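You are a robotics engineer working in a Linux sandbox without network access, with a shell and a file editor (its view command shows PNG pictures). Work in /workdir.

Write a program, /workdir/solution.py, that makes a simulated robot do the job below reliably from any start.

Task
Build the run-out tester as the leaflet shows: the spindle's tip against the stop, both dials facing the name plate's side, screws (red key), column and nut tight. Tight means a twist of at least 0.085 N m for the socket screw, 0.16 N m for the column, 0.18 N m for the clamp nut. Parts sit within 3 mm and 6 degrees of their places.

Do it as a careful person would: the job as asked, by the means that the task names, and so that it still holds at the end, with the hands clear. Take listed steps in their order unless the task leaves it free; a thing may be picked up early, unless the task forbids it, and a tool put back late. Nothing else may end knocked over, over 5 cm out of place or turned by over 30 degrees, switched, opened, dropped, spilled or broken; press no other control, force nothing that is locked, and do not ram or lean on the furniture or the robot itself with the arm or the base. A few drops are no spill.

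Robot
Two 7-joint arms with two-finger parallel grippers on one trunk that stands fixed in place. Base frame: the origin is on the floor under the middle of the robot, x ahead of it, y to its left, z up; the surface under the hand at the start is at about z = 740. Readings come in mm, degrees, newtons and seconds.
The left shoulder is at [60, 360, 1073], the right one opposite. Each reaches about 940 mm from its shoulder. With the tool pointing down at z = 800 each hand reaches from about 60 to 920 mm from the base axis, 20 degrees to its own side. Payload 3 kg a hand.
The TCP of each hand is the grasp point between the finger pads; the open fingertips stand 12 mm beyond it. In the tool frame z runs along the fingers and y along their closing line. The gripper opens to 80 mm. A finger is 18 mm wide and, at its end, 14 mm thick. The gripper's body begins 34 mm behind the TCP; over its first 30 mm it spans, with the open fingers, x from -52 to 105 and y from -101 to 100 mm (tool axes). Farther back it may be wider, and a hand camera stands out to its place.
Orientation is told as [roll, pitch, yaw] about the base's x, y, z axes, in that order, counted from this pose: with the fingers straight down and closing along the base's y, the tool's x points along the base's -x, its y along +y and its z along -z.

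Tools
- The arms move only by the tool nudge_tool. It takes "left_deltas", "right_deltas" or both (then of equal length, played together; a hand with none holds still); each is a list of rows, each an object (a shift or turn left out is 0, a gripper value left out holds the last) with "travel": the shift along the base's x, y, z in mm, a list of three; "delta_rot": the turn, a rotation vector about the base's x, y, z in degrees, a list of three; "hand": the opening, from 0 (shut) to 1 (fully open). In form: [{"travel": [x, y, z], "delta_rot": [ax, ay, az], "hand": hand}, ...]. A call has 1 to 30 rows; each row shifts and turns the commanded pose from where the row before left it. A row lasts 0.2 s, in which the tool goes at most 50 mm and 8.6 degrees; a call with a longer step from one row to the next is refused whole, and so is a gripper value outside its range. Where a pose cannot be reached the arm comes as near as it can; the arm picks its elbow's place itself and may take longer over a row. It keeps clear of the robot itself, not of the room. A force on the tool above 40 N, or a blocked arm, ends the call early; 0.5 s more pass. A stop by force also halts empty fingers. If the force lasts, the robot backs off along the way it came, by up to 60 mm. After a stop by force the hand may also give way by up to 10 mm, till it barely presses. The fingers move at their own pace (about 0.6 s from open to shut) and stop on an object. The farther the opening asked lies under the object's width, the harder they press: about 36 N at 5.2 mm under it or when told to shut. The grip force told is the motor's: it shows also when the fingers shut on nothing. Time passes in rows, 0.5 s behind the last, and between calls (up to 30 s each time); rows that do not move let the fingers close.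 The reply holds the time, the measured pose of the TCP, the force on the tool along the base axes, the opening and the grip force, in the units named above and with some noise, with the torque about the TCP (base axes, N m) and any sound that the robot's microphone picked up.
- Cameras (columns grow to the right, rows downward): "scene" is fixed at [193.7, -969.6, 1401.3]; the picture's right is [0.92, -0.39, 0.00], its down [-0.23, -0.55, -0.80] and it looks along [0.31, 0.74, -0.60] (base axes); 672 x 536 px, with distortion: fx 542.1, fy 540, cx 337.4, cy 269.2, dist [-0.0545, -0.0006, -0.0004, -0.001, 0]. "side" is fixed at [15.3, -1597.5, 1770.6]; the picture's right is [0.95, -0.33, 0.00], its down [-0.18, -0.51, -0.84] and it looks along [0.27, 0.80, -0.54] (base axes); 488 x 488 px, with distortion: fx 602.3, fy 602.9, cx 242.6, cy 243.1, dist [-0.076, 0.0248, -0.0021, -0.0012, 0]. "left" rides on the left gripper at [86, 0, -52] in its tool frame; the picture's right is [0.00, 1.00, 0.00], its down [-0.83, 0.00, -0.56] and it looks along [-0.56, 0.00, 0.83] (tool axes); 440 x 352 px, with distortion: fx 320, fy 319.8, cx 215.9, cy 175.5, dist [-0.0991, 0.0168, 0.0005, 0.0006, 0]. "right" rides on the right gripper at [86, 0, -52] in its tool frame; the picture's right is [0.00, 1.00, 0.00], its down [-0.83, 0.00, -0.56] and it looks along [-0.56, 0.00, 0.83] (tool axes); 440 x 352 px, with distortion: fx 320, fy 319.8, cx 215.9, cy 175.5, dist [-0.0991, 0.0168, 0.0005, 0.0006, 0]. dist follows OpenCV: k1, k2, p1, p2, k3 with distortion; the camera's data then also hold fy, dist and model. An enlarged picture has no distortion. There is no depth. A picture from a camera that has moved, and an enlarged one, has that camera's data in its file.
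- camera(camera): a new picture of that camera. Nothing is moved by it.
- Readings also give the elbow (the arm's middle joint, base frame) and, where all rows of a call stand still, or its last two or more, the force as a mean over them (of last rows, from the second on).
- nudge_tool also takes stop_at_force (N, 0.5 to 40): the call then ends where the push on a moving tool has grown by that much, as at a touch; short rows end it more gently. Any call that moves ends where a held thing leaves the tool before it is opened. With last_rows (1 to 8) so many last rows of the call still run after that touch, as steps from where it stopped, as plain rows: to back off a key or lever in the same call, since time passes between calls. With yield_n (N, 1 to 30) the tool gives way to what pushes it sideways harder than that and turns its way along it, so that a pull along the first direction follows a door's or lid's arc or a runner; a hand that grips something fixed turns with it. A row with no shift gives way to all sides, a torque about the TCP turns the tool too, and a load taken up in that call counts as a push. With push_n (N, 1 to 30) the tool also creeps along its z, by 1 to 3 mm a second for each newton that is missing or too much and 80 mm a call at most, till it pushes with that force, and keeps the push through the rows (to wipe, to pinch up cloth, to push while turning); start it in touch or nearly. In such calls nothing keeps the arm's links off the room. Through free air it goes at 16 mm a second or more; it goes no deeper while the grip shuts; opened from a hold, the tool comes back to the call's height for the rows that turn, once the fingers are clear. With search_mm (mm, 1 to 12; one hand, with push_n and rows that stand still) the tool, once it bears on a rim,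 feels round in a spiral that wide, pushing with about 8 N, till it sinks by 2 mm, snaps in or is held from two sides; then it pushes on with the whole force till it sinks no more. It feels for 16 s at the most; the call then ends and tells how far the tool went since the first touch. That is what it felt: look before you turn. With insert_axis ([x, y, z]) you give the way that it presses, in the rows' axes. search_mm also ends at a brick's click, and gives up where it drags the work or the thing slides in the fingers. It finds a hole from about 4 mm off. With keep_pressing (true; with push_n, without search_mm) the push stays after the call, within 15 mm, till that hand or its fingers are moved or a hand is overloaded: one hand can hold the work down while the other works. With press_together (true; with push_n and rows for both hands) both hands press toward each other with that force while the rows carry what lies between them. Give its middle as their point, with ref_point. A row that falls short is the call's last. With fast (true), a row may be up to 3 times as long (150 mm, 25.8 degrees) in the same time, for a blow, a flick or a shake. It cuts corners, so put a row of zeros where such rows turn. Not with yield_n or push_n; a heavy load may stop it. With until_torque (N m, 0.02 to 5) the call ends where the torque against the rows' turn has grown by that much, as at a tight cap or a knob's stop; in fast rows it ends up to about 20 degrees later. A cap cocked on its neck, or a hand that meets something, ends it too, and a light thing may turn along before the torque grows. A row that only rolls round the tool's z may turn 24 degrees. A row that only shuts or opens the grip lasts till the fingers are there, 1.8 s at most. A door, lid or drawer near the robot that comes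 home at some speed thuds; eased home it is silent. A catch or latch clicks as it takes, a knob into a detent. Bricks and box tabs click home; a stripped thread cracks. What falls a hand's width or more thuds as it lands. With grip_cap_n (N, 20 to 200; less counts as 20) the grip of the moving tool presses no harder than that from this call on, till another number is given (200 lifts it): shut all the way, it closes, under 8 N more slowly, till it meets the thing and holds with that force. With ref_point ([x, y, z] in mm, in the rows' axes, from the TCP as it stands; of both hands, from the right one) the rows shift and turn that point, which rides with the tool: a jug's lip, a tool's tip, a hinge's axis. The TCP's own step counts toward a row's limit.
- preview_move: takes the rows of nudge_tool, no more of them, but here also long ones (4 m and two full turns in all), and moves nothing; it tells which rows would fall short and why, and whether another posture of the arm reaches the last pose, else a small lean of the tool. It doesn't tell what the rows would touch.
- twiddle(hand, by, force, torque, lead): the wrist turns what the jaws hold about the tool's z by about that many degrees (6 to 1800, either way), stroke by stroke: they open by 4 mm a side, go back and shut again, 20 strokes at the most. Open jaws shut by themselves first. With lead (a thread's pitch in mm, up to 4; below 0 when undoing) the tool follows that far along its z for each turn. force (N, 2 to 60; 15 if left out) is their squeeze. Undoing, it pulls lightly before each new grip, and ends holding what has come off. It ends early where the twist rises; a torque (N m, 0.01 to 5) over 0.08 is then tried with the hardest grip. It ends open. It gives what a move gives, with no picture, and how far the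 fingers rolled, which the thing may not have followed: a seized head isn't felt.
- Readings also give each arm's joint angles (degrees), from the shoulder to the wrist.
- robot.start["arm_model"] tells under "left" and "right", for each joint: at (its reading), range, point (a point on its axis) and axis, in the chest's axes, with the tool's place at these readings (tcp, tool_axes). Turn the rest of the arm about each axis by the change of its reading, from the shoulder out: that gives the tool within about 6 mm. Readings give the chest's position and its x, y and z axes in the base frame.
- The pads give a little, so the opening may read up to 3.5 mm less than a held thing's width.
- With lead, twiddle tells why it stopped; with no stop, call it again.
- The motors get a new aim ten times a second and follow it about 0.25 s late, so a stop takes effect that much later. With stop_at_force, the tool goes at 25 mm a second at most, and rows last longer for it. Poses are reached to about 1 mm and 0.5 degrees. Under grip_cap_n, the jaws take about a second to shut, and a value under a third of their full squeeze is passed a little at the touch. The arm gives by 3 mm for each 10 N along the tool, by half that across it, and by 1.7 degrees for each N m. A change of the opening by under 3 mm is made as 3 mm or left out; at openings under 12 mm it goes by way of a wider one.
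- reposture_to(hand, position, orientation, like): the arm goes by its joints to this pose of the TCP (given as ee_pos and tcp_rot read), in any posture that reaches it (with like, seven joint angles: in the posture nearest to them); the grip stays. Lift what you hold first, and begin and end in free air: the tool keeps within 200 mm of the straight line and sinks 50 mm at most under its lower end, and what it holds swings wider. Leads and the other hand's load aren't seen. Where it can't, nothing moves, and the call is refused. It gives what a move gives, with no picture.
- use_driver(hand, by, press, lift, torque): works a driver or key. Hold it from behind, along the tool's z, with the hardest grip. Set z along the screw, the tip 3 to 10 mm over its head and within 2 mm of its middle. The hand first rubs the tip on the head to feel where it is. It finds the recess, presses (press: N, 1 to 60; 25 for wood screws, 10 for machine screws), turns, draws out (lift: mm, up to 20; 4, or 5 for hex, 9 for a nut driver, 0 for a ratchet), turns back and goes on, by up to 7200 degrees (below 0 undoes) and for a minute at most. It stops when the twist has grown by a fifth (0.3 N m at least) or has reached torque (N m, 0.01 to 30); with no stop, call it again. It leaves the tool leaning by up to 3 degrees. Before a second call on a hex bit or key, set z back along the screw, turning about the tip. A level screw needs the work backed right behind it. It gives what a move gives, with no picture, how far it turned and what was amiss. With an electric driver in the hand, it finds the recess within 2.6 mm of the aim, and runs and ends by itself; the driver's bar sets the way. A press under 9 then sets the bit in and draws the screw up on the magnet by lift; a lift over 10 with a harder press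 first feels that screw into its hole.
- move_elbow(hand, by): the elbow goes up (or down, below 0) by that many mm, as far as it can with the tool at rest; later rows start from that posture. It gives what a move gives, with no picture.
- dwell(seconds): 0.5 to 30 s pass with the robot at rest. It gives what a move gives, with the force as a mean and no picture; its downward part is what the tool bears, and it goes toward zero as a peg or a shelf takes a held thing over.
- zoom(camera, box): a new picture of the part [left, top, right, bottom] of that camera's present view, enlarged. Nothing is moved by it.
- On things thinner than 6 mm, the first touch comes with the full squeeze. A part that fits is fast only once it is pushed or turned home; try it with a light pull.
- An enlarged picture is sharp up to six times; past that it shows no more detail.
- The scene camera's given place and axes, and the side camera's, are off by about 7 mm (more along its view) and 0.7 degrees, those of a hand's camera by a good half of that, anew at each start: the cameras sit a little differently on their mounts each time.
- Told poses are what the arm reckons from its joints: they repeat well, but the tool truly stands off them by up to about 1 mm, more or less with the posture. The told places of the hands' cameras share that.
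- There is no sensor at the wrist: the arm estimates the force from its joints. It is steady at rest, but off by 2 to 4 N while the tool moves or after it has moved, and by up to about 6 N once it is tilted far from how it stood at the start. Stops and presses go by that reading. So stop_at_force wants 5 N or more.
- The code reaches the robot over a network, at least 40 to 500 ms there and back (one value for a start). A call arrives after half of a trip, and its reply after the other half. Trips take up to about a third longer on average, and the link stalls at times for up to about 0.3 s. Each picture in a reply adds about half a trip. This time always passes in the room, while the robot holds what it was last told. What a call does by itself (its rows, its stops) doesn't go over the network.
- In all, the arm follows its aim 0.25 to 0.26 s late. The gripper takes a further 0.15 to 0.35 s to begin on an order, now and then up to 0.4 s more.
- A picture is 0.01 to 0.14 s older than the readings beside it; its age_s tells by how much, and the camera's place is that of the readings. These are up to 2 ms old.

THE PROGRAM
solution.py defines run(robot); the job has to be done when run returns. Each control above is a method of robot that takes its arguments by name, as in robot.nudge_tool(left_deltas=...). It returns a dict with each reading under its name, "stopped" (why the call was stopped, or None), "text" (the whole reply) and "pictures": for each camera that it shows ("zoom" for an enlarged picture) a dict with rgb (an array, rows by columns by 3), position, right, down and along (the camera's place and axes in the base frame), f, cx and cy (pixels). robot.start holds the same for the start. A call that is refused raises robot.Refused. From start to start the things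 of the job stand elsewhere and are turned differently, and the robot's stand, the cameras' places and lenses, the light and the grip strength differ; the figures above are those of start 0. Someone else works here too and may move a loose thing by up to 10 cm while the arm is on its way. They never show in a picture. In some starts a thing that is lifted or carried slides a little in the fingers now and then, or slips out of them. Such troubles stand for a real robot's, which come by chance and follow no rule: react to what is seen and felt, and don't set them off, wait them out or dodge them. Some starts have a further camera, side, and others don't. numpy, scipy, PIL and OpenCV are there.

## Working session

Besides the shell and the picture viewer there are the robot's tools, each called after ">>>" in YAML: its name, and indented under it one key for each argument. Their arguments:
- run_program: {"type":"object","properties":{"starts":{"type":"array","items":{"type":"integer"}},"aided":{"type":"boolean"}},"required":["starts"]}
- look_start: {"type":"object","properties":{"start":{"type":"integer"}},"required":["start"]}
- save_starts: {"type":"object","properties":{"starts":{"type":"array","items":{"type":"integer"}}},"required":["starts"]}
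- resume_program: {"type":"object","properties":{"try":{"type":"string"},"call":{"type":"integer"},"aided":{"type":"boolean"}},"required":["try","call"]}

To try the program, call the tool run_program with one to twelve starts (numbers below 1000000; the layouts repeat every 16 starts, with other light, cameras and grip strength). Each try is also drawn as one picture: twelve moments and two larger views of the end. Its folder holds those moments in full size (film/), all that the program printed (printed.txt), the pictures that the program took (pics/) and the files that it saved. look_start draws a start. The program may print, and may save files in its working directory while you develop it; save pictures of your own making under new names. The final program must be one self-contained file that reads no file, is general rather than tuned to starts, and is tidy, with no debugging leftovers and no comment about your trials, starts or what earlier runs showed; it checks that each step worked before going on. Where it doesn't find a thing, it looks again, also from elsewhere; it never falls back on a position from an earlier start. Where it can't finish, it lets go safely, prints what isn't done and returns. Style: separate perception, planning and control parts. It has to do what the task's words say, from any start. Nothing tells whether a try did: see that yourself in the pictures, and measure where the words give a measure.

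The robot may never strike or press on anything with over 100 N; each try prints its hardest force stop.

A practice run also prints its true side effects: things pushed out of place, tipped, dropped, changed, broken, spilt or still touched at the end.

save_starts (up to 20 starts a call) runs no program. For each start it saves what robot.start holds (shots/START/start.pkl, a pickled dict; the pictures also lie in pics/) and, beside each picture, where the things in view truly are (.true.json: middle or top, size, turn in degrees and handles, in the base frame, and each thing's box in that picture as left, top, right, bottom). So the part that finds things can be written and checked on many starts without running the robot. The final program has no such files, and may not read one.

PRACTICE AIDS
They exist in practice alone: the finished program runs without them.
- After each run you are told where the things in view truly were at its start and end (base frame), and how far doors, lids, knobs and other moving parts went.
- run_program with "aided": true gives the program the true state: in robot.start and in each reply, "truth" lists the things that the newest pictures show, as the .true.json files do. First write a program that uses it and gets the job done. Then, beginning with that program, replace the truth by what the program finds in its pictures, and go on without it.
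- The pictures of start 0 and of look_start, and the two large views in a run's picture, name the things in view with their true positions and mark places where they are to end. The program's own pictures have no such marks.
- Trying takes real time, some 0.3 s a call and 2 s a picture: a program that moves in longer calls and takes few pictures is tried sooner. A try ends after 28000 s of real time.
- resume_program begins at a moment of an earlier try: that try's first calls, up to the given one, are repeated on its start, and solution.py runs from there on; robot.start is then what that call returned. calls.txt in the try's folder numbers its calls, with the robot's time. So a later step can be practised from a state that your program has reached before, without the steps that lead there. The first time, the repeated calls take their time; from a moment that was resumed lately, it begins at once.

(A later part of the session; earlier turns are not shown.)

```bash
cd /workdir; cat src/60_grasps.py
```

```text
# ======================================================================================
# Planning: how a part is taken, handed over and put in
# ======================================================================================

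STAND_OFF = 45.0            # the straight way into and out of a grasp
FINGER_GAPS = ((6.0, 0.0), (3.5, 0.5), (2.0, 1.3))      # between each open finger and the part, with its cost
PAD_SPOTS = ((0, 3, 0.0), (0, 6, 0.2), (0, 8, 0.6), (0, 9.5, 1.2), (4.5, 7.5, 1.0), (-4.5, 7.5, 1.0))
HAND_OVER_COST = 3.5
AWKWARD = 7.0               # the cost of laying a part aside above which rougher grasps are weighed too
LIFT = 2.0                  # a part that is laid down is planned that far over the floor, and then felt down
HOVER = 10.0                # how far a part hangs over the first touch while it is looked at


def along_axis(width, *stations):
    """Pinches across a round part, for (place on its axis, cost) pairs."""
    return [((0, 0, z), Y, width, cost) for z, cost in stations]


# Where a part can be pinched: (point, closing line, width, cost).
PINCHES = {
    VEE: [((0, -2, 19), X, 14, 0), ((0, -26, 4.7), X, 14, 1.2), ((0, 0, 24), Y, 30, 0.4), ((0, -11.5, 5), Y, 53, 1.5),
          ((0, 10, 17), Z, 34, 1.2), ((0, -10, 17), Z, 34, 1.2), ((0, -28, 4.7), Z, 9.4, 1.5)],
    SCREW: along_axis(9.9, (19, 0), (20, 0.3)) + along_axis(5.7, (5, 0.2), (3, 0.4)) + [((0, 0, 11), Z, 22, 1.5)],
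    KEY: [((0, 0, 104.5), Y, 15, 0), ((0, 0, 70), Y, 5.2, 2), ((0, 0, 70), X, 5.2, 2)],
    ROD: along_axis(8, (86, 0), (70, 0.2), (50, 0.3)),
    STOP: along_axis(12, (41, 0), (28, 0.3)) + along_axis(8, (4, 1)),
    SPINDLE: along_axis(8, *((z, abs(z - 78) / 50) for z in range(36, 101, 8))) + along_axis(11.8, (127, 0.8)),
    COLUMN: along_axis(18, (62, 0), (66, 0.3), (70, 1), (48, 0.1), (35, 0), (24, 0)) + along_axis(28.6, (6, 1))
    + along_axis(7.6, (84, 2.5)),
    SLEEVE: along_axis(28, (42, 0), (45, 0.3), (25, 0), (11, 0.2)) + [((0, 0, 25), Z, 50, 1.2)],
    ARM: [((0, y, 6), X, 32, abs(y + 30) / 40) for y in (-48, -34, -17, 0)]
    + [((x, -70, 6), Y, 20, 1.5) for x in (-27, 27)] + [((0, y, 6), Z, 12, 1) for y in (-70, -48, -17)],
    WASHER: along_axis(28, (4, 0)) + [((8, 0, 4), Z, 8, 0.6)],
    NUT: along_axis(32.4, (12.5, 0), (15, 0.3)) + along_axis(20, (2.5, 1)) + [((0, 0, 10), Z, 20, 0.8)],
    DIAL: [((0, 0, z), Y, 18.2, 0) for z in (2, 9)] + [((0, 0, 0), turn(Y, a) @ X, 41, 0.3 + abs(a) / 60) for a in (0, 25, -25, 50, -50)]
    + [((0, 0, -37), turn(Z, a) @ X, 8, 0.9) for a in range(0, 180, 15)],
}


@dataclass(eq=False)
class Grasp:
    """A way to hold a part: T is the tool's pose in the part's frame. A family differs only in the way of approach."""
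    T: np.ndarray
    width: float
    cost: float
    rough: bool = False
    family: tuple = ()

    @property
    def coaxial(self):
        return self.T[2, 2] < -0.9985 and np.hypot(*self.T[:2, 3]) < 2.5


@lru_cache(maxsize=None)
def grasps(kind):
    """The grasps that a kind's pinches allow, from all sides."""
    found = []
    for point, closing, width, cost in PINCHES[kind]:
        angles = range(0, 360, 15) if not kind.round or point[0] else (0,) if closing is Z else range(0, 181, 15)
        for angle, side in itertools.product(angles, (1, -1)):
            approach = turn(closing, angle) @ frame(closing, -Z)[:, 0]
            R = frame(approach, np.cross(side * closing, approach))
            found += [Grasp(pose(point - R @ (x, 0, z), R), width, cost + extra + 0.15 * (angle % 90 != 0),
                            family=(point, width, x, z)) for x, z, extra in PAD_SPOTS]
    return found


def rough_grasps(part, square, heights):
    """Grasps from above in which the part may turn as the jaws shut: good enough to lift it out of a corner.

    Their yaws count from square; the fingertips go down to these shares of the part's height."""
    found, skin, radius = [], apply(part.T, part.shape.skin), part.shape.radius
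    bulk = apply(part.T, part.shape.spots[0].mean(0))
    offsets = np.arange(-radius - 3, radius + 4, 1.5 if radius < 15 else 6)
    for yaw, pitch, offset, height in itertools.product(range(0, 360, 15), (0, 15, -15, 30, -30), offsets, heights):
        R = tool_rotation(square + yaw, pitch)
        T = pose(part.centre + offset * unit(R[:, 0] * (1, 1, 0)), R)
        T[2, 3] += skin[:, 2].min() + 0.5 + height * np.ptp(skin[:, 2]) - apply(T, hand_shape(10).corners)[:, 2].min()
        between = apply(inverse(T), skin)
        between = between[(np.abs(between[:, 0]) < 9.5) & (between[:, 2] < 12.5)]
        inner = between[(np.abs(between[:, 0]) < 7.5) & (between[:, 2] < 9.5)]
        if len(inner) and np.ptp(inner[:, 0]) > 4 and np.ptp(between[:, 1]) < 62:
            width = np.ptp(between[:, 1])
            wedge = np.clip(width - np.ptp(inner[:, 1]) - 1, 0, 4)
            T = T @ pose(Y * (between[:, 1].min() + between[:, 1].max()) / 2)
            lever = np.linalg.norm((T[:3, 3] - bulk)[:2])
            found.append(Grasp(inverse(part.T) @ T, np.ceil(width), 1 + (3 * lever + width) / radius + 2 * height + wedge, True))
    return found


@lru_cache(maxsize=None)
def way_is_free(kind, grasp, finger_gap):
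    """Whether the open fingers get in and out past the part itself, and only the pads touch it when they shut."""
    skin, hand = apply(inverse(grasp.T), kind.shape.skin), hand_shape(grasp.width + 2 * finger_gap)
    return (grasp.rough or hand_shape(grasp.width + 2).distance(skin).min() > 0.3) and \
        all(hand.distance(skin + d * Z).min() > 0.6 * min(finger_gap, 3.5) for d in (0, 8, 18, 30, STAND_OFF))


def same_poses(kind, T, step=15):
    """The poses that a part cannot tell from T; those of a round part include the ones with a level y axis."""
    if not kind.round:
        return kind.likenesses(T)
    level = lambda P: pose(P[:3, 3], frame(P[:3, 2], Z if abs(P[2, 2]) < 0.99 else X))
    return [level(P) @ spin(Z, angle) for P in kind.likenesses(T) for angle in range(0, 360, step)]


@dataclass(eq=False)
class Contact:
    """An arm's tool at a part, with the opening at which it comes or goes and its posture."""
    arm: object
    grasp: Grasp
    part_pose: np.ndarray
    opening: float
    posture: np.ndarray
    cost: float

    @property
    def T(self):
        return self.part_pose @ self.grasp.T


@dataclass
class Plan:
    """Take, give and receive (None without a hand-over), and put."""
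    cost: float
    take: Contact
    put: Contact
    give: Contact = None
    receive: Contact = None


@dataclass
class Push:
    """An arm's shut fingers come in, and then go by run_up to the tool pose T."""
    cost: float
    arm: object
    posture: np.ndarray
    T: np.ndarray
    run_up: np.ndarray

    @property
    def start(self):
        return shifted(self.T, -self.run_up)


def touching(point, way, R):
    """The tool pose, turned as R, at which the shut fingertips push on a point along a way."""
    corners = hand_shape(0).corners
    tips = corners[corners[:, 2] > 0] @ R.T
    return pose(point - tips[tips @ way > (tips @ way).max() - 0.3].mean(0), R)


@dataclass
class Strokes:
    """An arm turns a part by span degrees at a time, from a pose and posture on; helper: where the other hand is."""
    cost: float
    arm: object
    posture: np.ndarray
    start: np.ndarray
    span: float
    helper: Push


def shunning(shunned, arm, T):
    """The cost of trying again what has failed."""
    return sum(5.0 for other, S in shunned if other is arm and (np.array(gap(S, T)) < (12, 25)).all())


class Site:
    """The ways in which the hands can get at a part in any of some poses. They are worked out when asked for.

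    With entry, the part is let down that far into its place, and the camera should see the mouth at a slant."""

    def __init__(self, kind, ways, poses, things, entry=None, shunned=()):
        self.kind, self.poses, self.entry, self.shunned = kind, poses, entry, shunned
        self.rise = 20 if entry is None else entry + HOVER
        self.room = Room([thing for thing in things if thing.kind.colour != SOFT])
        self.soft = Room([thing for thing in things if thing.kind.colour == SOFT])
        downward = -np.array(poses)[:, 2, :3] @ np.array([grasp.T[:3, 2] for grasp in ways]).T
        lean = np.degrees(np.arccos(np.clip(downward.T, -1, 1)))
        bounds = np.where(lean < 66, (0.5 if entry is None else 1.6) * (lean / 30) ** 2, np.inf)
        if entry is not None:
            self.mouths = np.array([kind.shape.foot(P) for P in poses]) + entry * Z
            cameras = np.array([(grasp.T @ CAMERA_IN_TOOL)[:, 3] for grasp in ways])
            eyes = np.einsum("pij,wj->wpi", np.array(poses)[:, :3], cameras) + self.rise * Z
            slant = np.degrees(np.arcsin(unit(eyes - self.mouths)[..., 2]))
            bounds += (np.maximum(40 - slant, 0) / 14) ** 2 + (np.maximum(slant - 65, 0) / 10) ** 2
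        self.bounds = dict(zip(ways, bounds))
        self.least = {grasp: bounds.min() for grasp, bounds in self.bounds.items()}
        self.fit = lru_cache(maxsize=None)(self.fit)
        self.best = lru_cache(maxsize=None)(self.best)

    def fit(self, grasp, p):
        """The cost of the tightness round a grasp at the pose number p, and the best opening there."""
        T = self.poses[p] @ grasp.T
        best = np.inf, None
        for finger_gap, cost in FINGER_GAPS:
            hand = hand_shape(grasp.width + 2 * finger_gap)
            if cost < best[0] and self.room.around(hand, T, 1) > -0.5 and way_is_free(self.kind, grasp, finger_gap):
                free = 5.0
                for step in [shifted(T, Z * z) for z in (4, 15, *range(30, int(self.rise), 20))] + \
                            [backed(T, d) for d in (12, 25, STAND_OFF)]:
                    free = min(free, self.room.around(hand, step, 5)) if free > 0.5 else free
                if free > 0.5:
                    cost += 0.12 * (5 - free) ** 2 + (self.soft.items != [] and self.soft.around(hand, T, 1) < 0)
                    best = min(best, (cost, grasp.width + 2 * finger_gap))
        if best[1] and self.entry is not None and \
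                self.room.hides(self.mouths[p] + 2 * Z, apply(T, CAMERA_IN_TOOL[:3, 3]) + self.rise * Z):
            return best[0] + 3, best[1]
        return best

    def best(self, grasp, arm):
        """The best contact of an arm by a grasp, or None."""
        best, bounds = None, self.bounds[grasp]
        for p in np.argsort(bounds):
            if bounds[p] + 0.15 >= (best.cost if best else np.inf):
                break
            T = self.poses[p] @ grasp.T
            cost, opening = self.fit(grasp, p)
            cost += bounds[p] + shunning(self.shunned, arm, T)
            if cost < (best.cost if best else np.inf):
                q = self.room.posture(arm.chain, T)
                if q is not None and cost + arm.chain.strain(q) < (best.cost if best else np.inf):
                    best = Contact(arm, grasp, self.poses[p], opening, q, cost + arm.chain.strain(q))
        return best


class Planner:
    """Finds the cheapest way to bring a part to one of some poses."""

    def __init__(self, world, arms):
        self.world, self.arms = world, arms
        self.shunned = []       # pairs of an arm and a tool pose that have failed

    def plan(self, part, goals, entry, coaxial=False):
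        """The best plan, or None. coaxial: the tool has to be in line with the part when it is put in."""
        takes = Site(part.kind, grasps(part.kind), same_poses(part.kind, part.T), self.world.things(part), shunned=self.shunned)
        puts = self.puts(part, goals, entry, coaxial)
        best = self.direct(takes, puts)
        if best is None or best.cost > HAND_OVER_COST + 1:
            limit = best.cost if best else np.inf
            best = self.handed(self.contacts(takes, 0.8, limit), puts, limit) or best
        return best

    def pass_on(self, arm, goals, entry, coaxial):
        """A plan in which an arm hands the part that it holds to the other, or None."""
        held = Contact(arm, arm.grasp, arm.load.T, arm.pinch + 7, arm.joints, 0)
        return self.handed([(0, held)], self.puts(arm.load, goals, entry, coaxial), np.inf)

    def puts(self, part, goals, entry, coaxial):
        ways = [grasp for grasp in grasps(part.kind) if grasp.coaxial or not coaxial]
        return Site(part.kind, ways, goals, self.world.things(part), entry, self.shunned)

    def aside(self, part):
        """A plan to lay a part down in the open, or None."""
        kind, things = part.kind, self.world.things(part)
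        places = resting_places(self.world, part, at_rest(kind, part.T[:3, :3]), LIFT)
        square = heading(min(self.world.boards, key=part.distance_to).T[:3, 0])
        exact = [Grasp(inverse(part.T) @ P @ grasp.T, grasp.width, grasp.cost)
                 for P in same_poses(kind, part.T) for grasp in grasps(kind) if (P @ grasp.T)[2, 2] < -0.7]
        best = None
        for heights in ((), (0,), (0.4, 0.5, 0.6, 0.7)):
            if places and (best is None or best.cost > AWKWARD):
                ways = rough_grasps(part, square, heights) if heights else exact
                sites = [Site(kind, ways, poses, things, shunned=self.shunned) for poses in ([part.T], places) if ways]
                best = sites and self.direct(*sites, best.cost if best else np.inf) or best
        return best

    def put(self, arm, goals, entry=None):
        """The best contact at one of some poses for the part that an arm holds, or None."""
        part, grasp = arm.load, arm.grasp
        return Site(part.kind, [grasp], goals, self.world.things(part), entry, self.shunned).best(grasp, arm) if goals else None

    def strokes(self, part, thread, helper=None):
        """The best strokes to screw a part down from above, while the other hand is at the push helper; or None."""
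        things, hand, step = self.world.things(part), hand_shape(thread.opening), 7.5
        room = Room(things) if helper is None else \
            Room(things + [Thing(hand_kind(0), helper.T)], helper.arm.chain.links(helper.posture))
        arms = [arm for arm in self.arms if helper is None or arm is not helper.arm]
        needed = 2 if helper is None else 4
        tools = [pose(apply(part.T, thread.grip_height * Z), tool_rotation(-step * k)) for k in range(round(360 / step))]
        free = [all(room.around(hand, shifted(T, z * Z), 5) > needed for z in (-thread.length, 0, 15)) for T in tools]
        options = []
        for arm, first in itertools.product(arms, range(1, len(tools))[::2]):
            way_in = helper is None or all(room.around(hand, shifted(tools[first], z * Z)) > 12 for z in (STAND_OFF, 90, 140))
            q = start = room.posture(arm.chain, tools[first]) if free[first - 1] and free[first] and way_in else None
            strain = 0.0
            for count in range(1, 17 if q is not None else 0):
                k = (first + count) % len(tools)
                q = arm.chain.trace(q, [tools[k]]) if free[k] else None
                if q is None or arm.chain.margin(q)[6] < 12:
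                    break
                strain = max(strain, arm.chain.strain(q), arm.chain.strain(start))
                options.append(Strokes(strain - count * step / 40, arm, start, tools[first], count * step, helper))
        return min((option for option in options if option.span >= 40), key=lambda option: option.cost, default=None)

    def steadied_strokes(self, nut, thread, gauge_seat):
        """The best strokes for the nut while the other hand's fingertips bar the gauge arm from turning along; or None."""
        B, level = self.world.base.T, Thing(ARM, self.world.base.T @ gauge_seat.T)
        room = Room(self.world.things(gauge_seat.part) + [level])
        touches = [touching(apply(level.T, ARM_FLANK), B[:3, 0], B[:3, :3] @ tool_rotation(yaw + half, -lean if half == 0 else lean))
                   for yaw in range(0, 91, 15) for lean in (52, 62, 72, 82) for half in (0, 180)]
        pushes = self.pushes(room, touches, B[:3, 0], 7, lambda T: 0)
        options = filter(None, (self.strokes(nut, thread, push) for push in pushes if push.cost < 5))
        return min(options, key=lambda option: option.cost + option.helper.cost, default=None)

    def spindle_push(self, seat):
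        """The best push on the spindle's thick end that ends with the spindle home; or None."""
        B = self.world.base.T
        end = apply(B @ seat.T, seat.kind.shape.corners[:, 2].max() * Z)
        touches = [touching(end, -B[:3, 0], B[:3, :3] @ turn(Y, lean) @ tool_rotation(yaw)) for yaw in (0, 180) for lean in (0, 15, 30, 42)]
        return next(iter(self.pushes(Room(self.world.things(seat.part)), touches, -B[:3, 0], 9, lambda T: angle_between(T[:3, 2], -Z) / 60)), None)

    def pushes(self, room, touches, way, run_up, cost):
        """The pushes along a way that have room and are in reach, from some tool poses with their costs; the best first."""
        found = []
        for T in touches:
            start = shifted(T, -run_up * way)
            if all(room.around(hand_shape(0), backed(start, d), 5) > 3 for d in (0, 12, 25, STAND_OFF)) and \
                    room.around(hand_shape(0), shifted(T, -2 * way), 2) > 1:
                for arm in self.arms:
                    q = room.posture(arm.chain, start)
                    if q is not None and room.posture(arm.chain, backed(start, STAND_OFF)) is not None:
                        found.append(Push(cost(T) + arm.chain.strain(q) + shunning(self.shunned, arm, T), arm, q, T, run_up * way))
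        return sorted(found, key=lambda push: push.cost)

    def crossing(self, contact):
        """The cost of reaching over to the other arm's side."""
        return max(0.0, -contact.T[1, 3] * np.sign(contact.arm.chain.points[1, 1]) + 60) / 150

    def direct(self, takes, puts, limit=np.inf):
        """The best plan in which one hand takes and puts the part that costs less than limit, or None."""
        bound = lambda grasp: 1.5 * grasp.cost + takes.least[grasp] + puts.least[grasp]
        best = None
        for grasp in sorted(puts.least, key=bound):
            if bound(grasp) + 0.3 >= limit:
                break
            for arm in self.arms:
                take = takes.best(grasp, arm)
                put = take and puts.best(grasp, arm)
                if put:
                    cost = 1.5 * grasp.cost + take.cost + put.cost + self.crossing(take)
                    if cost < limit:
                        limit, best = cost, Plan(cost, take, put)
        return best

    def contacts(self, site, weight, limit):
        """The best few contacts of each family at a site, with their costs; the grasp's own counts by weight."""
        bound = lambda grasp: weight * grasp.cost + site.least[grasp]
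        found, taken = [], Counter()
        for grasp in sorted(site.least, key=bound):
            if bound(grasp) + HAND_OVER_COST >= limit:
                break
            if taken[grasp.family] < 8:
                contacts = list(filter(None, (site.best(grasp, arm) for arm in self.arms)))
                found += [(weight * grasp.cost + contact.cost + self.crossing(contact), contact) for contact in contacts]
                taken[grasp.family] += bool(contacts)
        return found

    def handed(self, takes, site, limit):
        """The best plan with a hand-over from one of the rated contacts takes that costs less than limit, or None."""
        puts = takes and self.contacts(site, 1.2, limit - min(cost for cost, _ in takes))
        if not puts:
            return None
        turns = same_poses(site.kind, np.eye(4), 45)
        tools = np.array([[P @ put.grasp.T for P in turns] for _, put in puts])
        widths = np.array([[put.grasp.width] for _, put in puts])
        costs = np.array([[cost + a + HAND_OVER_COST for a, _ in puts] for cost, _ in takes])
        possible = np.array([tips_apart(take.grasp, tools, widths) & [[put.arm is not take.arm] for _, put in puts]
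                             for _, take in takes]) & (costs < limit)[:, :, None]
        choices = np.argwhere(possible)
        best, tried = None, 0
        for t, p, k in choices[np.argsort(costs[choices[:, 0], choices[:, 1]], kind="stable")][:6000]:
            (_, take), (_, put), cost = takes[t], puts[p], costs[t, p]
            if cost + 0.3 >= limit or tried > (10 if best else 60):
                break
            tightness, opening = hands_apart(take.grasp, put.grasp, tuple(turns[k].ravel()))
            if cost + tightness < limit:
                tried += 1
                meeting = self.meeting(site, take, put, turns[k], opening)
                if meeting and cost + tightness + meeting[0].cost + meeting[1].cost < limit:
                    limit = cost + tightness + meeting[0].cost + meeting[1].cost
                    best = Plan(limit, take, put, *meeting)
        return best

    def meeting(self, site, take, put, P, opening):
        """The two contacts of a hand-over, low over a free spot of the bench; or None."""
        room = site.room
        giver, taker = take.grasp.T[:3, 2], (P @ put.grasp.T)[:3, 2]
        across = -np.sign(take.arm.chain.points[1, 1]) * Y
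        level = frame(across, -Z) @ frame(giver - taker, giver + taker).T

        def contacts(point, R):
            T = pose(point, R) @ pose(-take.grasp.T[:3, 3])
            found = []
            for arm, grasp, part_pose, width in ((take.arm, take.grasp, T, take.grasp.width + 7), (put.arm, put.grasp, T @ P, opening)):
                tool = part_pose @ grasp.T
                free = min(each.around(hand_shape(width), tool, 25) for each in (room, site.soft))
                q = room.posture(arm.chain, tool) if free > 20 else None
                if q is None or room.posture(arm.chain, backed(tool, STAND_OFF)) is None:
                    return None
                found.append(Contact(arm, grasp, part_pose, width, q,
                                     0.5 * arm.chain.strain(q) + 0.4 * max(tool[2, 2] + 0.7, 0)))
            links = [contact.arm.chain.links(contact.posture) for contact in found]
            return found if Room([], links[0]).around_links(links[1]) > 10 else None

        rolls = (0, 30, -30, 60, -60) if angle_between(giver, taker) < 150 else range(0, 360, 45)
        turns = [turn(Z, yaw) @ turn(Y, roll) @ level for yaw in (0, 30, -30) for roll in rolls]
        rated = [(found[0].cost + found[1].cost, R) for R, found in ((R, contacts((480, 0, 980), R)) for R in turns) if found]
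        spots = sorted(itertools.product((420, 480, 540), (-180, -90, 0, 90, 180), (860, 900, 940, 980)),
                       key=lambda p: p[2] - min(np.linalg.norm(p[:2] - self.world.base.centre[:2]), 170) + 0.1 * abs(p[1]))
        for cost, R in sorted(rated, key=lambda entry: entry[0])[:1]:
            for spot in spots:
                found = contacts(spot, R)
                if found and found[0].cost + found[1].cost < cost + 0.4:
                    return found
        return None


def tips_apart(giver, tools, widths):
    """A quick test of many tool poses on a part: whether their fingertips stay off those of a hand that holds it."""
    T = inverse(giver.T) @ tools
    apart = T[..., 2, 2] < 0.55
    for x, side, out, z in itertools.product((-6.5, 0, 6.5), (-1, 1), (1, 12), (12, 2)):
        p = T[..., :3, 3] + x * T[..., :3, 0] + (side * (widths / 2 + out))[..., None] * T[..., :3, 1] + z * T[..., :3, 2]
        apart &= (np.abs(p[..., 0]) > 10.5) | (p[..., 2] > 13) | (np.abs(np.abs(p[..., 1]) - giver.width / 2 - 7) > 9)
    return apart


@lru_cache(maxsize=None)
def hands_apart(giver, taker, likeness):
    """The cost of the tightness between two hands on one part, and the opening for the one that takes it."""
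    T = inverse(giver.T) @ np.reshape(likeness, (4, 4)) @ taker.T
    if T[2, 2] > 0.55:
        return np.inf, None
    high = shifted(np.eye(4), 2 * TABLE_Z * Z)
    for finger_gap, cost in FINGER_GAPS[:2]:
        free = 6.0
        moves = [(giver.width, taker.width + 2 * finger_gap, backed(T, d)) for d in (0, 10, 22, STAND_OFF)]
        moves += [(giver.width + 7, taker.width, shifted(T, d * Z)) for d in (0, 10, 22, STAND_OFF)]
        for giver_opening, taker_opening, P in moves:
            if free > 2.4:
                free = min(free, hand_room(round(giver_opening)).around(hand_shape(taker_opening), high @ P, 6))
        if free > 2.4:
            return cost + 0.15 * (6 - free) ** 2, taker.width + 2 * finger_gap
    return np.inf, None


@lru_cache(maxsize=None)
def hand_room(opening):
    """The room round a hand that stands far above the bench."""
    return Room([Thing(hand_kind(opening), pose(2 * TABLE_Z * Z))])
```

```bash
cd /workdir; cat src/20_models.py src/25_leaflet.py src/50_kinematics.py
```

```text
# ======================================================================================
# Models: the kit, its surroundings and the hand. A part's z axis points up once it is built in
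# ======================================================================================

DARK, LIGHT, GREEN, GOLD, BLUE, RED, WOOD, BENCH, GREY = COLOURS = range(9)
SOFT = -1       # stands for the colour of cloth, which may be brushed

TABLE_Z, BOARD_Z, BASE_Z = 740.0, 750.0, 762.0
POCKET_XS, POCKET_DEPTH, VEE_Y, SCREW_Y = (-50.0, 38.0), 5.0, -22.0, -51.0
COLUMN_XY, ROD_XY, STOP_XY = (-6.0, 48.0), (-6.0, 14.0), (-72.5, VEE_Y)
KEY_BLOCK_HEIGHT = 50.0
ARM_FLANK = (-36.0, -70.0, 3.0)     # the spot on the gauge arm that leads when the nut drags it round


def base_shape():
    shape = Shape(3, GREY).box((-100, 100), (-75, 75), (-14, 0)).box((-104, 104), (-79, 79), (-22, -14))
    shape.spacing = 1.5
    for x in POCKET_XS:
        shape.loop(rectangle((x - 7.3, x + 7.3), (-60.3, -6.7), 0))
    for xy, radius in ((COLUMN_XY, 4.9), (ROD_XY, 4.1), (STOP_XY, 4.1)):
        shape.hole((*xy, 0), radius)
    return shape


def vee_board_shape():
    shape = Shape(4, WOOD).box((-135, 135), (-155, 155), (-10, 0))
    shape.box((-110, 110), (11, 39), (0, 20.5)).box((60, 110), (-104, -76), (0, KEY_BLOCK_HEIGHT))
    for x, ys in itertools.product((-50, 34), ((94, 104.5), (115.5, 126))):
        shape.box((x - 4, x + 4), ys, (0, 25))
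    shape.spacing = 2
    return shape.hole((-85, 25, 20.5), 3.3).hole((-35, 25, 20.5), 3.3)


def gauge_board_shape():
    shape = Shape(4, WOOD).box((-135, 135), (-155, 155), (-10, 0))
    shape.box((-110, 110), (96.5, 124.5), (0, 46)).box((50, 110), (2, 38), (0, 16.5))
    for x in (-86.5, -20):
        shape.box((x - 4, x + 4), (-135, -50.5), (0, 10))
    shape.spacing = 2
    for x, y, radius, height in ((0, 20, 8, 12), (-70, 20, 3.5, 5), (80.5, -90.5, 3.5, 5)):
        shape.turned((radius, 0, height, 0, 0), centre=(x, y, 0))
    for centre, radius in (((-70, 110.5, 46), 4.5), ((0, 110.5, 46), 4.5), ((80, 20, 16.5), 5.4)):
        shape.hole(centre, radius)
    return shape


def leaflet_shape():
    sheet = rectangle((-210, 210), (0, 297), 0) @ turn(X, 63).T
    return Shape(8, GREY).loop(sheet).solid(np.vstack([sheet, rectangle((-210, 210), (0, 135), 0)]))


def vee_shape():
    profile = [(15, 0), (15, 34), (7, 34), (0, 27), (-7, 34), (-15, 34), (-15, 9.4), (-38, 9.4), (-38, 0)]
    shape = Shape(1.2, GREEN).prism([(-7, y, z) for y, z in profile], X * 14, [(0, 1, 2, 3), (0, 3, 4, 5, 6), (0, 6, 7, 8)])
    return shape.circle(np.array([0, -29, 9.4]), 3.3).circle(np.array([0, -29, 0]), 3.3)


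def arm_shape():
    outline = [(-16, 16), (16, 16), (16, -60), (36, -60), (36, -80), (-36, -80), (-36, -60), (-16, -60)]
    shape = Shape(2, BLUE).prism([(x, y, 0) for x, y in outline], Z * 12, [(0, 1, 2, 7), (3, 4, 5, 6)])
    for (x, y, radius), z in itertools.product(((0, 0, 9.3), (0, -34, 4.3), (-23, -70, 4.2), (23, -70, 4.2)), (0, 12)):
        shape.circle(np.array([x, y, z]), radius)
    return shape


def dial_shape():
    shape = Shape(1.5, LIGHT).turned((20, -9, 6.6, 0.7, 0), (18.8, 8.5, 9.2, 0, 0), axis=-Y)
    shape.turned((7, -26, -19, 0.4, 0), (4, -48, -26, 0.8, 0), (1.6, -68, -48, 1, 0))
    return shape.paint(DARK).turned((21, 6.6, 9, 0, 0.4), axis=-Y).turned((3.25, 19.5, 28, 0, 0.5))


def key_shape():
    return Shape(2, RED).rounded_box((-33, 33), (-7.5, 7.5), (97, 112), 4).paint(DARK).turned((2.6, 0, 97, 0, 0))


def ring_shape(colour, bore, *sections):
    shape = Shape(1.2, colour).turned(*sections)
    return shape.circle(Z * sections[0][1], bore).circle(Z * sections[-1][2], bore)


@dataclass(eq=False)
class Kind:
    """A sort of thing. round: alike all round its z axis; flip: an axis about which half a turn changes nothing."""
    name: str
    shape: Shape
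    colour: int
    count: int = 1
    round: bool = False
    flip: np.ndarray = None

    def likenesses(self, T):
        """The poses that look just like T, the most upright first; turns of a round thing are left out."""
        if self.flip is None:
            return [T]
        flipped = T @ pose(self.shape.centre) @ spin(self.flip, 180) @ pose(-self.shape.centre)
        return [T, flipped] if T[2, 2] >= flipped[2, 2] - 1e-9 else [flipped, T]


@dataclass(eq=False)
class Thing:
    """Something in the room. T is its pose, or None while its place is not known."""
    kind: Kind
    T: np.ndarray = None
    score: float = 0.0

    @property
    def shape(self):
        return self.kind.shape

    @property
    def centre(self):
        return apply(self.T, self.shape.centre)

    def distance_to(self, other):
        points = np.vstack([self.shape.skin[::3], self.shape.cores])
        return float(other.shape.distance(apply(inverse(other.T) @ self.T, points)).min())


BASE = Kind("base", base_shape(), GREY)
VEE_BOARD = Kind("vee board", vee_board_shape(), WOOD)
GAUGE_BOARD = Kind("gauge board", gauge_board_shape(), WOOD)
LEAFLET = Kind("leaflet", leaflet_shape(), GREY)
VEE = Kind("vee block", vee_shape(), GREEN, count=2)
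SCREW = Kind("socket screw", Shape(0.7, DARK).turned((2.85, 0, 16, 0.8, 0), (4.95, 16, 22, 0.3, 0.5)),
             DARK, count=2, round=True)
KEY = Kind("key", key_shape(), RED)
ROD = Kind("guide rod", Shape(1.5, LIGHT).turned((4, 0, 100, 1, 1)), LIGHT, round=True, flip=X)
STOP = Kind("end stop", Shape(1.2, GOLD).turned((4, 0, 14, 1, 0), (6, 14, 52, 0, 0.8)), GOLD, round=True)
SPINDLE = Kind("spindle", Shape(1.5, LIGHT).turned((4, 0, 114, 1, 0), (5.9, 114, 140, 0.5, 1)), LIGHT, round=True)
COLUMN = Kind("column", Shape(1.5, LIGHT).turned((4.8, -12.5, 0, 1, 0), (14.3, 0, 12, 0.7, 0.7), (9, 12, 73, 0, 1),
                                                 (3.8, 73, 94, 0, 1)), LIGHT, round=True)
SLEEVE = Kind("sleeve", ring_shape(DARK, 9.4, (14, 0, 50, 0.6, 0.6)), DARK, round=True, flip=X)
ARM = Kind("gauge arm", arm_shape(), BLUE, flip=Y)
WASHER = Kind("washer", ring_shape(GOLD, 4.4, (14, 0, 8, 0.6, 0.6)), GOLD, round=True, flip=X)
NUT = Kind("clamp nut", ring_shape(DARK, 4.1, (10, 0, 5, 0.5, 0), (16.2, 5, 20, 0.7, 0.7)), DARK, round=True)
DIAL = Kind("dial", dial_shape(), LIGHT, count=2)
PARTS = (ARM, KEY, VEE, STOP, WASHER, DIAL, COLUMN, SPINDLE, ROD, SLEEVE, NUT, SCREW)
HOME = {kind: VEE_BOARD if kind in (VEE, SCREW, KEY, ROD, STOP, SPINDLE) else GAUGE_BOARD for kind in PARTS}

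# Where the boards hold a part when it is stowed.
HOLDERS = {
    KEY: [(VEE_BOARD, pose((85, -90, 0)))],
    ROD: [(VEE_BOARD, pose((85, 25, 0)))],
    STOP: [(VEE_BOARD, pose((25, 25, 6)))],
    SPINDLE: [(VEE_BOARD, pose((-70, 110, 20), frame(X, Y)))],
    SCREW: [(VEE_BOARD, pose((x, 25, 4.5))) for x in (-85, -35)],
    ARM: [(GAUGE_BOARD, pose((-20, -92.5, 10), turn(Z, -90)))],
    COLUMN: [(GAUGE_BOARD, pose((80, 20, 16.5)))],
    DIAL: [(GAUGE_BOARD, pose((x, 110.5, 72), turn(Z, yaw))) for x in (-70, 0) for yaw in (0, 180)],
}
PLAY_IN_HOLDER = ((1.5, 1.5, 0.5), (0.5, 0.5, 4))       # along and about the base's axes

FULL_OPENING = 80.0
CAMERA_IN_TOOL = pose((86, 0, -52), frame((-0.5623, 0, 0.8269), Y))

# Edges on the side of a fingertip that faces the camera, as (mm from the pad's face, z) at both ends.
FINGER_MARKS = (((9.2, -5), (9.2, 7)), ((14.3, -5), (14.3, 7)), ((1, 8.95), (8, 8.95)), ((10, 9.15), (13, 9.15)),
                ((1, -6.2), (6.5, -6.2)))


def hand_shape(opening):
    """The gripper, its camera and the last link, in the tool's frame. Its edges are marks on the fingertips."""
    return hand_kind(round(opening)).shape


@lru_cache(maxsize=None)
def hand_kind(opening):
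    shape = Shape(3, DARK)
    for sign in (-1, 1):
        def slab(half_x, inner, outer, z):
            return rectangle((-half_x, half_x), (sign * (opening / 2 + inner), sign * (opening / 2 + outer)), z)
        shape.solid(np.vstack([slab(6.5, 0, 13, 12), slab(9, 0, 14.5, 9.5), slab(9, 0, 14.5, -6)]))
        shape.solid(np.vstack([slab(9, 6, 14.5, -6), slab(10.5, 16, 26, -23)]))
        shape.solid(np.vstack([slab(10.5, 11, 26, -23), slab(10.5, 11, 26, -34)]))
    shape.box((-21, 21), (-102, 102), (-100, -34)).box((-52, -21), (-15, 15), (-100, -40))
    shape.solid(np.array([(x, y, z) for y in (-14, 14) for x, z in ((90, -46), (112, -68), (96, -83), (73, -62))]))
    shape.solid(np.array([(x, y, z) for y in (-7, 7) for x, z in ((21, -89), (21, -104), (80, -66), (85, -78))]))
    shape.turned((46, -215, -100, 0, 0)).box((-15, 15), (-104, -60), (-122, -100))
    shape.solid(np.vstack([rectangle((0, 100), (-32, 32), z) for z in (-148, -110)]) @ turn(Z, 135).T)
    shape.spacing = 0.8
    for sign, ends in itertools.product((-1, 1), FINGER_MARKS):
        shape.line(*((9, sign * (opening / 2 + y), z) for y, z in ends))
    return Kind("hand", shape, DARK)
# ======================================================================================
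# Models: what the leaflet shows
# ======================================================================================

@dataclass
class Thread:
    """A part's thread: how far it is screwed in, its pitch, and the twist (N m) at which it is tight.

    One that is turned by hand is gripped at grip_height, where it is width across, and tightened at pace degrees a row."""
    length: float
    pitch: float
    twist: float
    grip_height: float = None
    width: float = None
    pace: float = None

    @property
    def opening(self):
        return self.width + 8


@dataclass(eq=False)
class Seat:
    """Where a part goes, in the base's frame.

    entry: how far it is let down after it could first touch; mates: the kinds of parts that guide it;
    sag: how it leans under the gauge arm's weight till the nut is tight;
    finished: whether it has been tightened, or pushed home, where it needs that."""
    kind: Kind
    T: np.ndarray
    entry: float
    mates: tuple = ()
    thread: Thread = None
    sag: np.ndarray = None
    part: Thing = None
    finished: bool = False

    @property
    def by_hand(self):
        return bool(self.thread and self.thread.width)

    @property
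    def loose(self):
        """The part's pose before it is screwed in or pushed home."""
        return shifted(self.T, self.thread.length * Z if self.thread else 2.0 * X if self.kind is SPINDLE else 0)

    def poses(self):
        """The poses in which the part may be put in. The column's leave room for a first stroke beside the rod."""
        if self.kind is COLUMN:
            return [self.loose @ spin(Z, yaw) for yaw in (105, 120, 135, 285, 300, 315)]
        return same_poses(self.kind, self.loose)

    def rests(self, T):
        """The poses in which the part may stand once it has been let go of at T."""
        if self.thread:
            return [T] + [shifted(self.T, height * Z) for height in np.linspace(self.thread.length, 0, 4)]
        return [T] if self.sag is None else [self.T @ self.sag, self.T]


# The kind of part that shuts another in.
CAPTOR = {VEE: SCREW, ROD: ARM, SPINDLE: DIAL, COLUMN: SLEEVE, SLEEVE: ARM, ARM: WASHER, WASHER: NUT}


def leaflet_steps():
    """The seats of each of the leaflet's steps, in its order."""
    on_column = lambda z: pose((*COLUMN_XY, z))
    return [
        [Seat(VEE, pose((x, VEE_Y, -POCKET_DEPTH)), POCKET_DEPTH) for x in POCKET_XS],
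        [Seat(SCREW, pose((x, SCREW_Y, -11.6)), 9.4, (), Thread(6.0, 1.0, 0.085)) for x in POCKET_XS],
        [Seat(ROD, pose((*ROD_XY, -14)), 14), Seat(STOP, pose((*STOP_XY, -14)), 14)],
        [Seat(SPINDLE, pose((STOP_XY[0] + 6, VEE_Y, 27.66), frame(X, Z)), 6)],
        [Seat(COLUMN, on_column(0), 6.2, (), Thread(6.3, 1.5, 0.16, 67.5, 18, 20))],
        [Seat(SLEEVE, on_column(12), 82, (COLUMN,))],
        [Seat(ARM, on_column(62), 32, (COLUMN, ROD), sag=pose(1.75 * Z, turn(X, 7.2)))],
        [Seat(WASHER, on_column(74), 20, (COLUMN,), sag=pose((0, 0.8, 3.1), turn(X, 5.2)))],
        [Seat(NUT, on_column(82), 4.7, (COLUMN,), Thread(7.3, 1.25, 0.18, 18, 32.4, 4))],
        [Seat(DIAL, pose((x, VEE_Y, 100)), 42, (ARM,)) for x in (-29, 17)],
    ]
# ======================================================================================
# Planning: what the arms can reach
# ======================================================================================

DOWN = np.diag([-1.0, 1.0, -1.0])       # the tool with its fingers straight down, at yaw 0
LINK_RADIUS = 72.0
FOLDED = 230.0      # the wrist's distance from the shoulder when the elbow is all but shut


def tool_rotation(yaw, pitch=0.0):
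    """Fingers down, turned by yaw; a pitch above 0 raises the camera's side."""
    return turn(Z, yaw) @ turn(Y, pitch) @ DOWN


def glide(A, B, step=48.0, turn_step=8.3):
    """Evenly spaced poses on the straight way from A (left out) to B."""
    travel, rotation = B[:3, 3] - A[:3, 3], rotvec(B[:3, :3] @ A[:3, :3].T)
    angle = np.linalg.norm(rotation)
    count = int(np.ceil(max(1e-6, np.linalg.norm(travel) / step, angle / turn_step)))
    return [pose(A[:3, 3] + s * travel, turn(rotation, s * angle) @ A[:3, :3]) for s in np.arange(1, count + 1) / count]


class Chain:
    """The joints of one arm. forward and follow work on many postures at once."""

    SEEDS = np.array([(0, 10, 0, 130, 0, 40, roll) for roll in (-170, -45, 80)], float)

    def __init__(self, model, chest):
        self.rest = np.array(model["at"], float)
        self.low, self.high = np.array(model["range"], float).T
        self.points = apply(chest, model["point"])
        self.axes = unit(model["axis"]) @ chest[:3, :3].T
        u, _, vt = np.linalg.svd(np.array(model["tool_axes"], float).T)
        self.tool = chest @ pose(model["tcp"], u @ vt)
        self.shoulder, self.wrist = self.points[1], apply(inverse(self.tool), self.points[5])
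        self.solved = {}

    def forward(self, q):
        """The tool poses, and the points and axes of the joints."""
        R, p = np.tile(np.eye(3), (len(q), 1, 1)), np.zeros((len(q), 3))
        points, axes = [], []
        for j, angle in enumerate(np.radians(q - self.rest).T):
            points.append(R @ self.points[j] + p)
            axes.append(R @ self.axes[j])
            x, y, z = self.axes[j]
            K = np.array([[0, -z, y], [z, 0, -x], [-y, x, 0]])
            R = R @ (np.eye(3) + np.sin(angle)[:, None, None] * K + (1 - np.cos(angle))[:, None, None] * (K @ K))
            p = points[-1] - R @ self.points[j]
        T = np.tile(np.eye(4), (len(q), 1, 1))
        T[:, :3, :3], T[:, :3, 3] = R, p
        return T @ self.tool, np.stack(points, 1), np.stack(axes, 1)

    def follow(self, q, target, iterations=4, ease=0.0):
        """Small joint steps toward a pose: the new joints, and what is left over in mm.

        With ease, the steps also lead away from the joints' ends and keep the elbow up."""
        for left in range(iterations, -1, -1):
            T, points, axes = self.forward(q)
            turn_left = Rotation.from_matrix(target[:3, :3] @ T[:, :3, :3].transpose(0, 2, 1)).as_rotvec()
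            error = np.hstack([(target[:3, 3] - T[:, :3, 3]) / 300, turn_left])
            if not left or (np.abs(error).max() < 3e-4 and not ease):
                return q, 300 * np.linalg.norm(error, axis=1)
            J = np.concatenate([np.cross(axes, T[:, None, :3, 3] - points) / 300, axes], axis=2)
            free = J * np.clip(np.minimum(q - self.low, self.high - q) / 5, 0.05, 1)[:, :, None]
            wish = ease * np.radians(np.clip(q, self.low + 25, self.high - 25) - q - q * (0, 0, 0.5, 0, 0.2, 0, 0))
            error -= np.einsum("nj,nji->ni", wish, J)
            step = free @ np.linalg.solve(J.transpose(0, 2, 1) @ free + 1e-3 * np.eye(6), error[:, :, None])
            step = np.degrees(step[:, :, 0] + wish)
            step /= np.maximum(np.abs(step).max(axis=1, keepdims=True) / 30, 1)
            q = np.clip(q + step, self.low, self.high)

    def trace(self, q, path):
        """The posture in which a path from q on ends; None if the arm would fall short."""
        for T in path:
            (q,), (left_over,) = self.follow(q[None], T)
            if left_over > 1.5:
                return None
        return q

    def margin(self, q):
        """How far the joints are from their ends. With the wrist straight, its two rolls count as one."""
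        margin, roll = np.minimum(q - self.low, self.high - q), q[..., 6] + q[..., 4] * np.maximum(np.cos(np.radians(q[..., 5])), 0)
        margin[..., 6] = np.minimum(margin[..., 6], np.minimum(roll - self.low[6], self.high[6] - roll))
        return margin

    def strain(self, q):
        """How awkward postures are; 0 is easy."""
        return (np.maximum(25 - self.margin(q).min(axis=-1), 0) / 14) ** 2 + (q[..., 2] / 70) ** 2 \
            + (q[..., 4] / 110) ** 2 + np.maximum(70 - q[..., 3], 0) / 20

    def cramped(self, T):
        """Whether the elbow would have to shut too far at a pose, or on the way up from it."""
        flange = apply(T, self.wrist[2] * Z)
        away = flange + np.hypot(*self.wrist[:2]) * frame(T[:3, 2], self.shoulder - flange)[:, 0] - self.shoulder
        return np.linalg.norm([*away[:2], max(away[2], 0)]) < FOLDED

    def postures(self, T):
        """The postures that reach a pose, or one much like it; the easiest first."""
        if self.cramped(T):
            return self.SEEDS[:0]
        key = (*np.rint(T[:3, 3] / 20), *np.rint(T[:3, 1:3].ravel() * 12))
        if key not in self.solved:
            q, left_over = self.follow(self.follow(self.SEEDS, T, 11, ease=1.0)[0], T)
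            q = q[(left_over < 1.5) & (self.margin(q) > (10, 8, 10, 3, 10, 8, 10)).all(axis=1)]
            self.solved[key] = q[np.argsort(self.strain(q))]
        return self.solved[key]

    def links(self, q):
        """The middles of balls that fill the arm from the elbow to the wrist."""
        (T,), (points,), _ = self.forward(np.array([q]))
        return np.vstack([np.linspace(points[3], points[5], 5), backed(T, 200)[:3, 3]])
```

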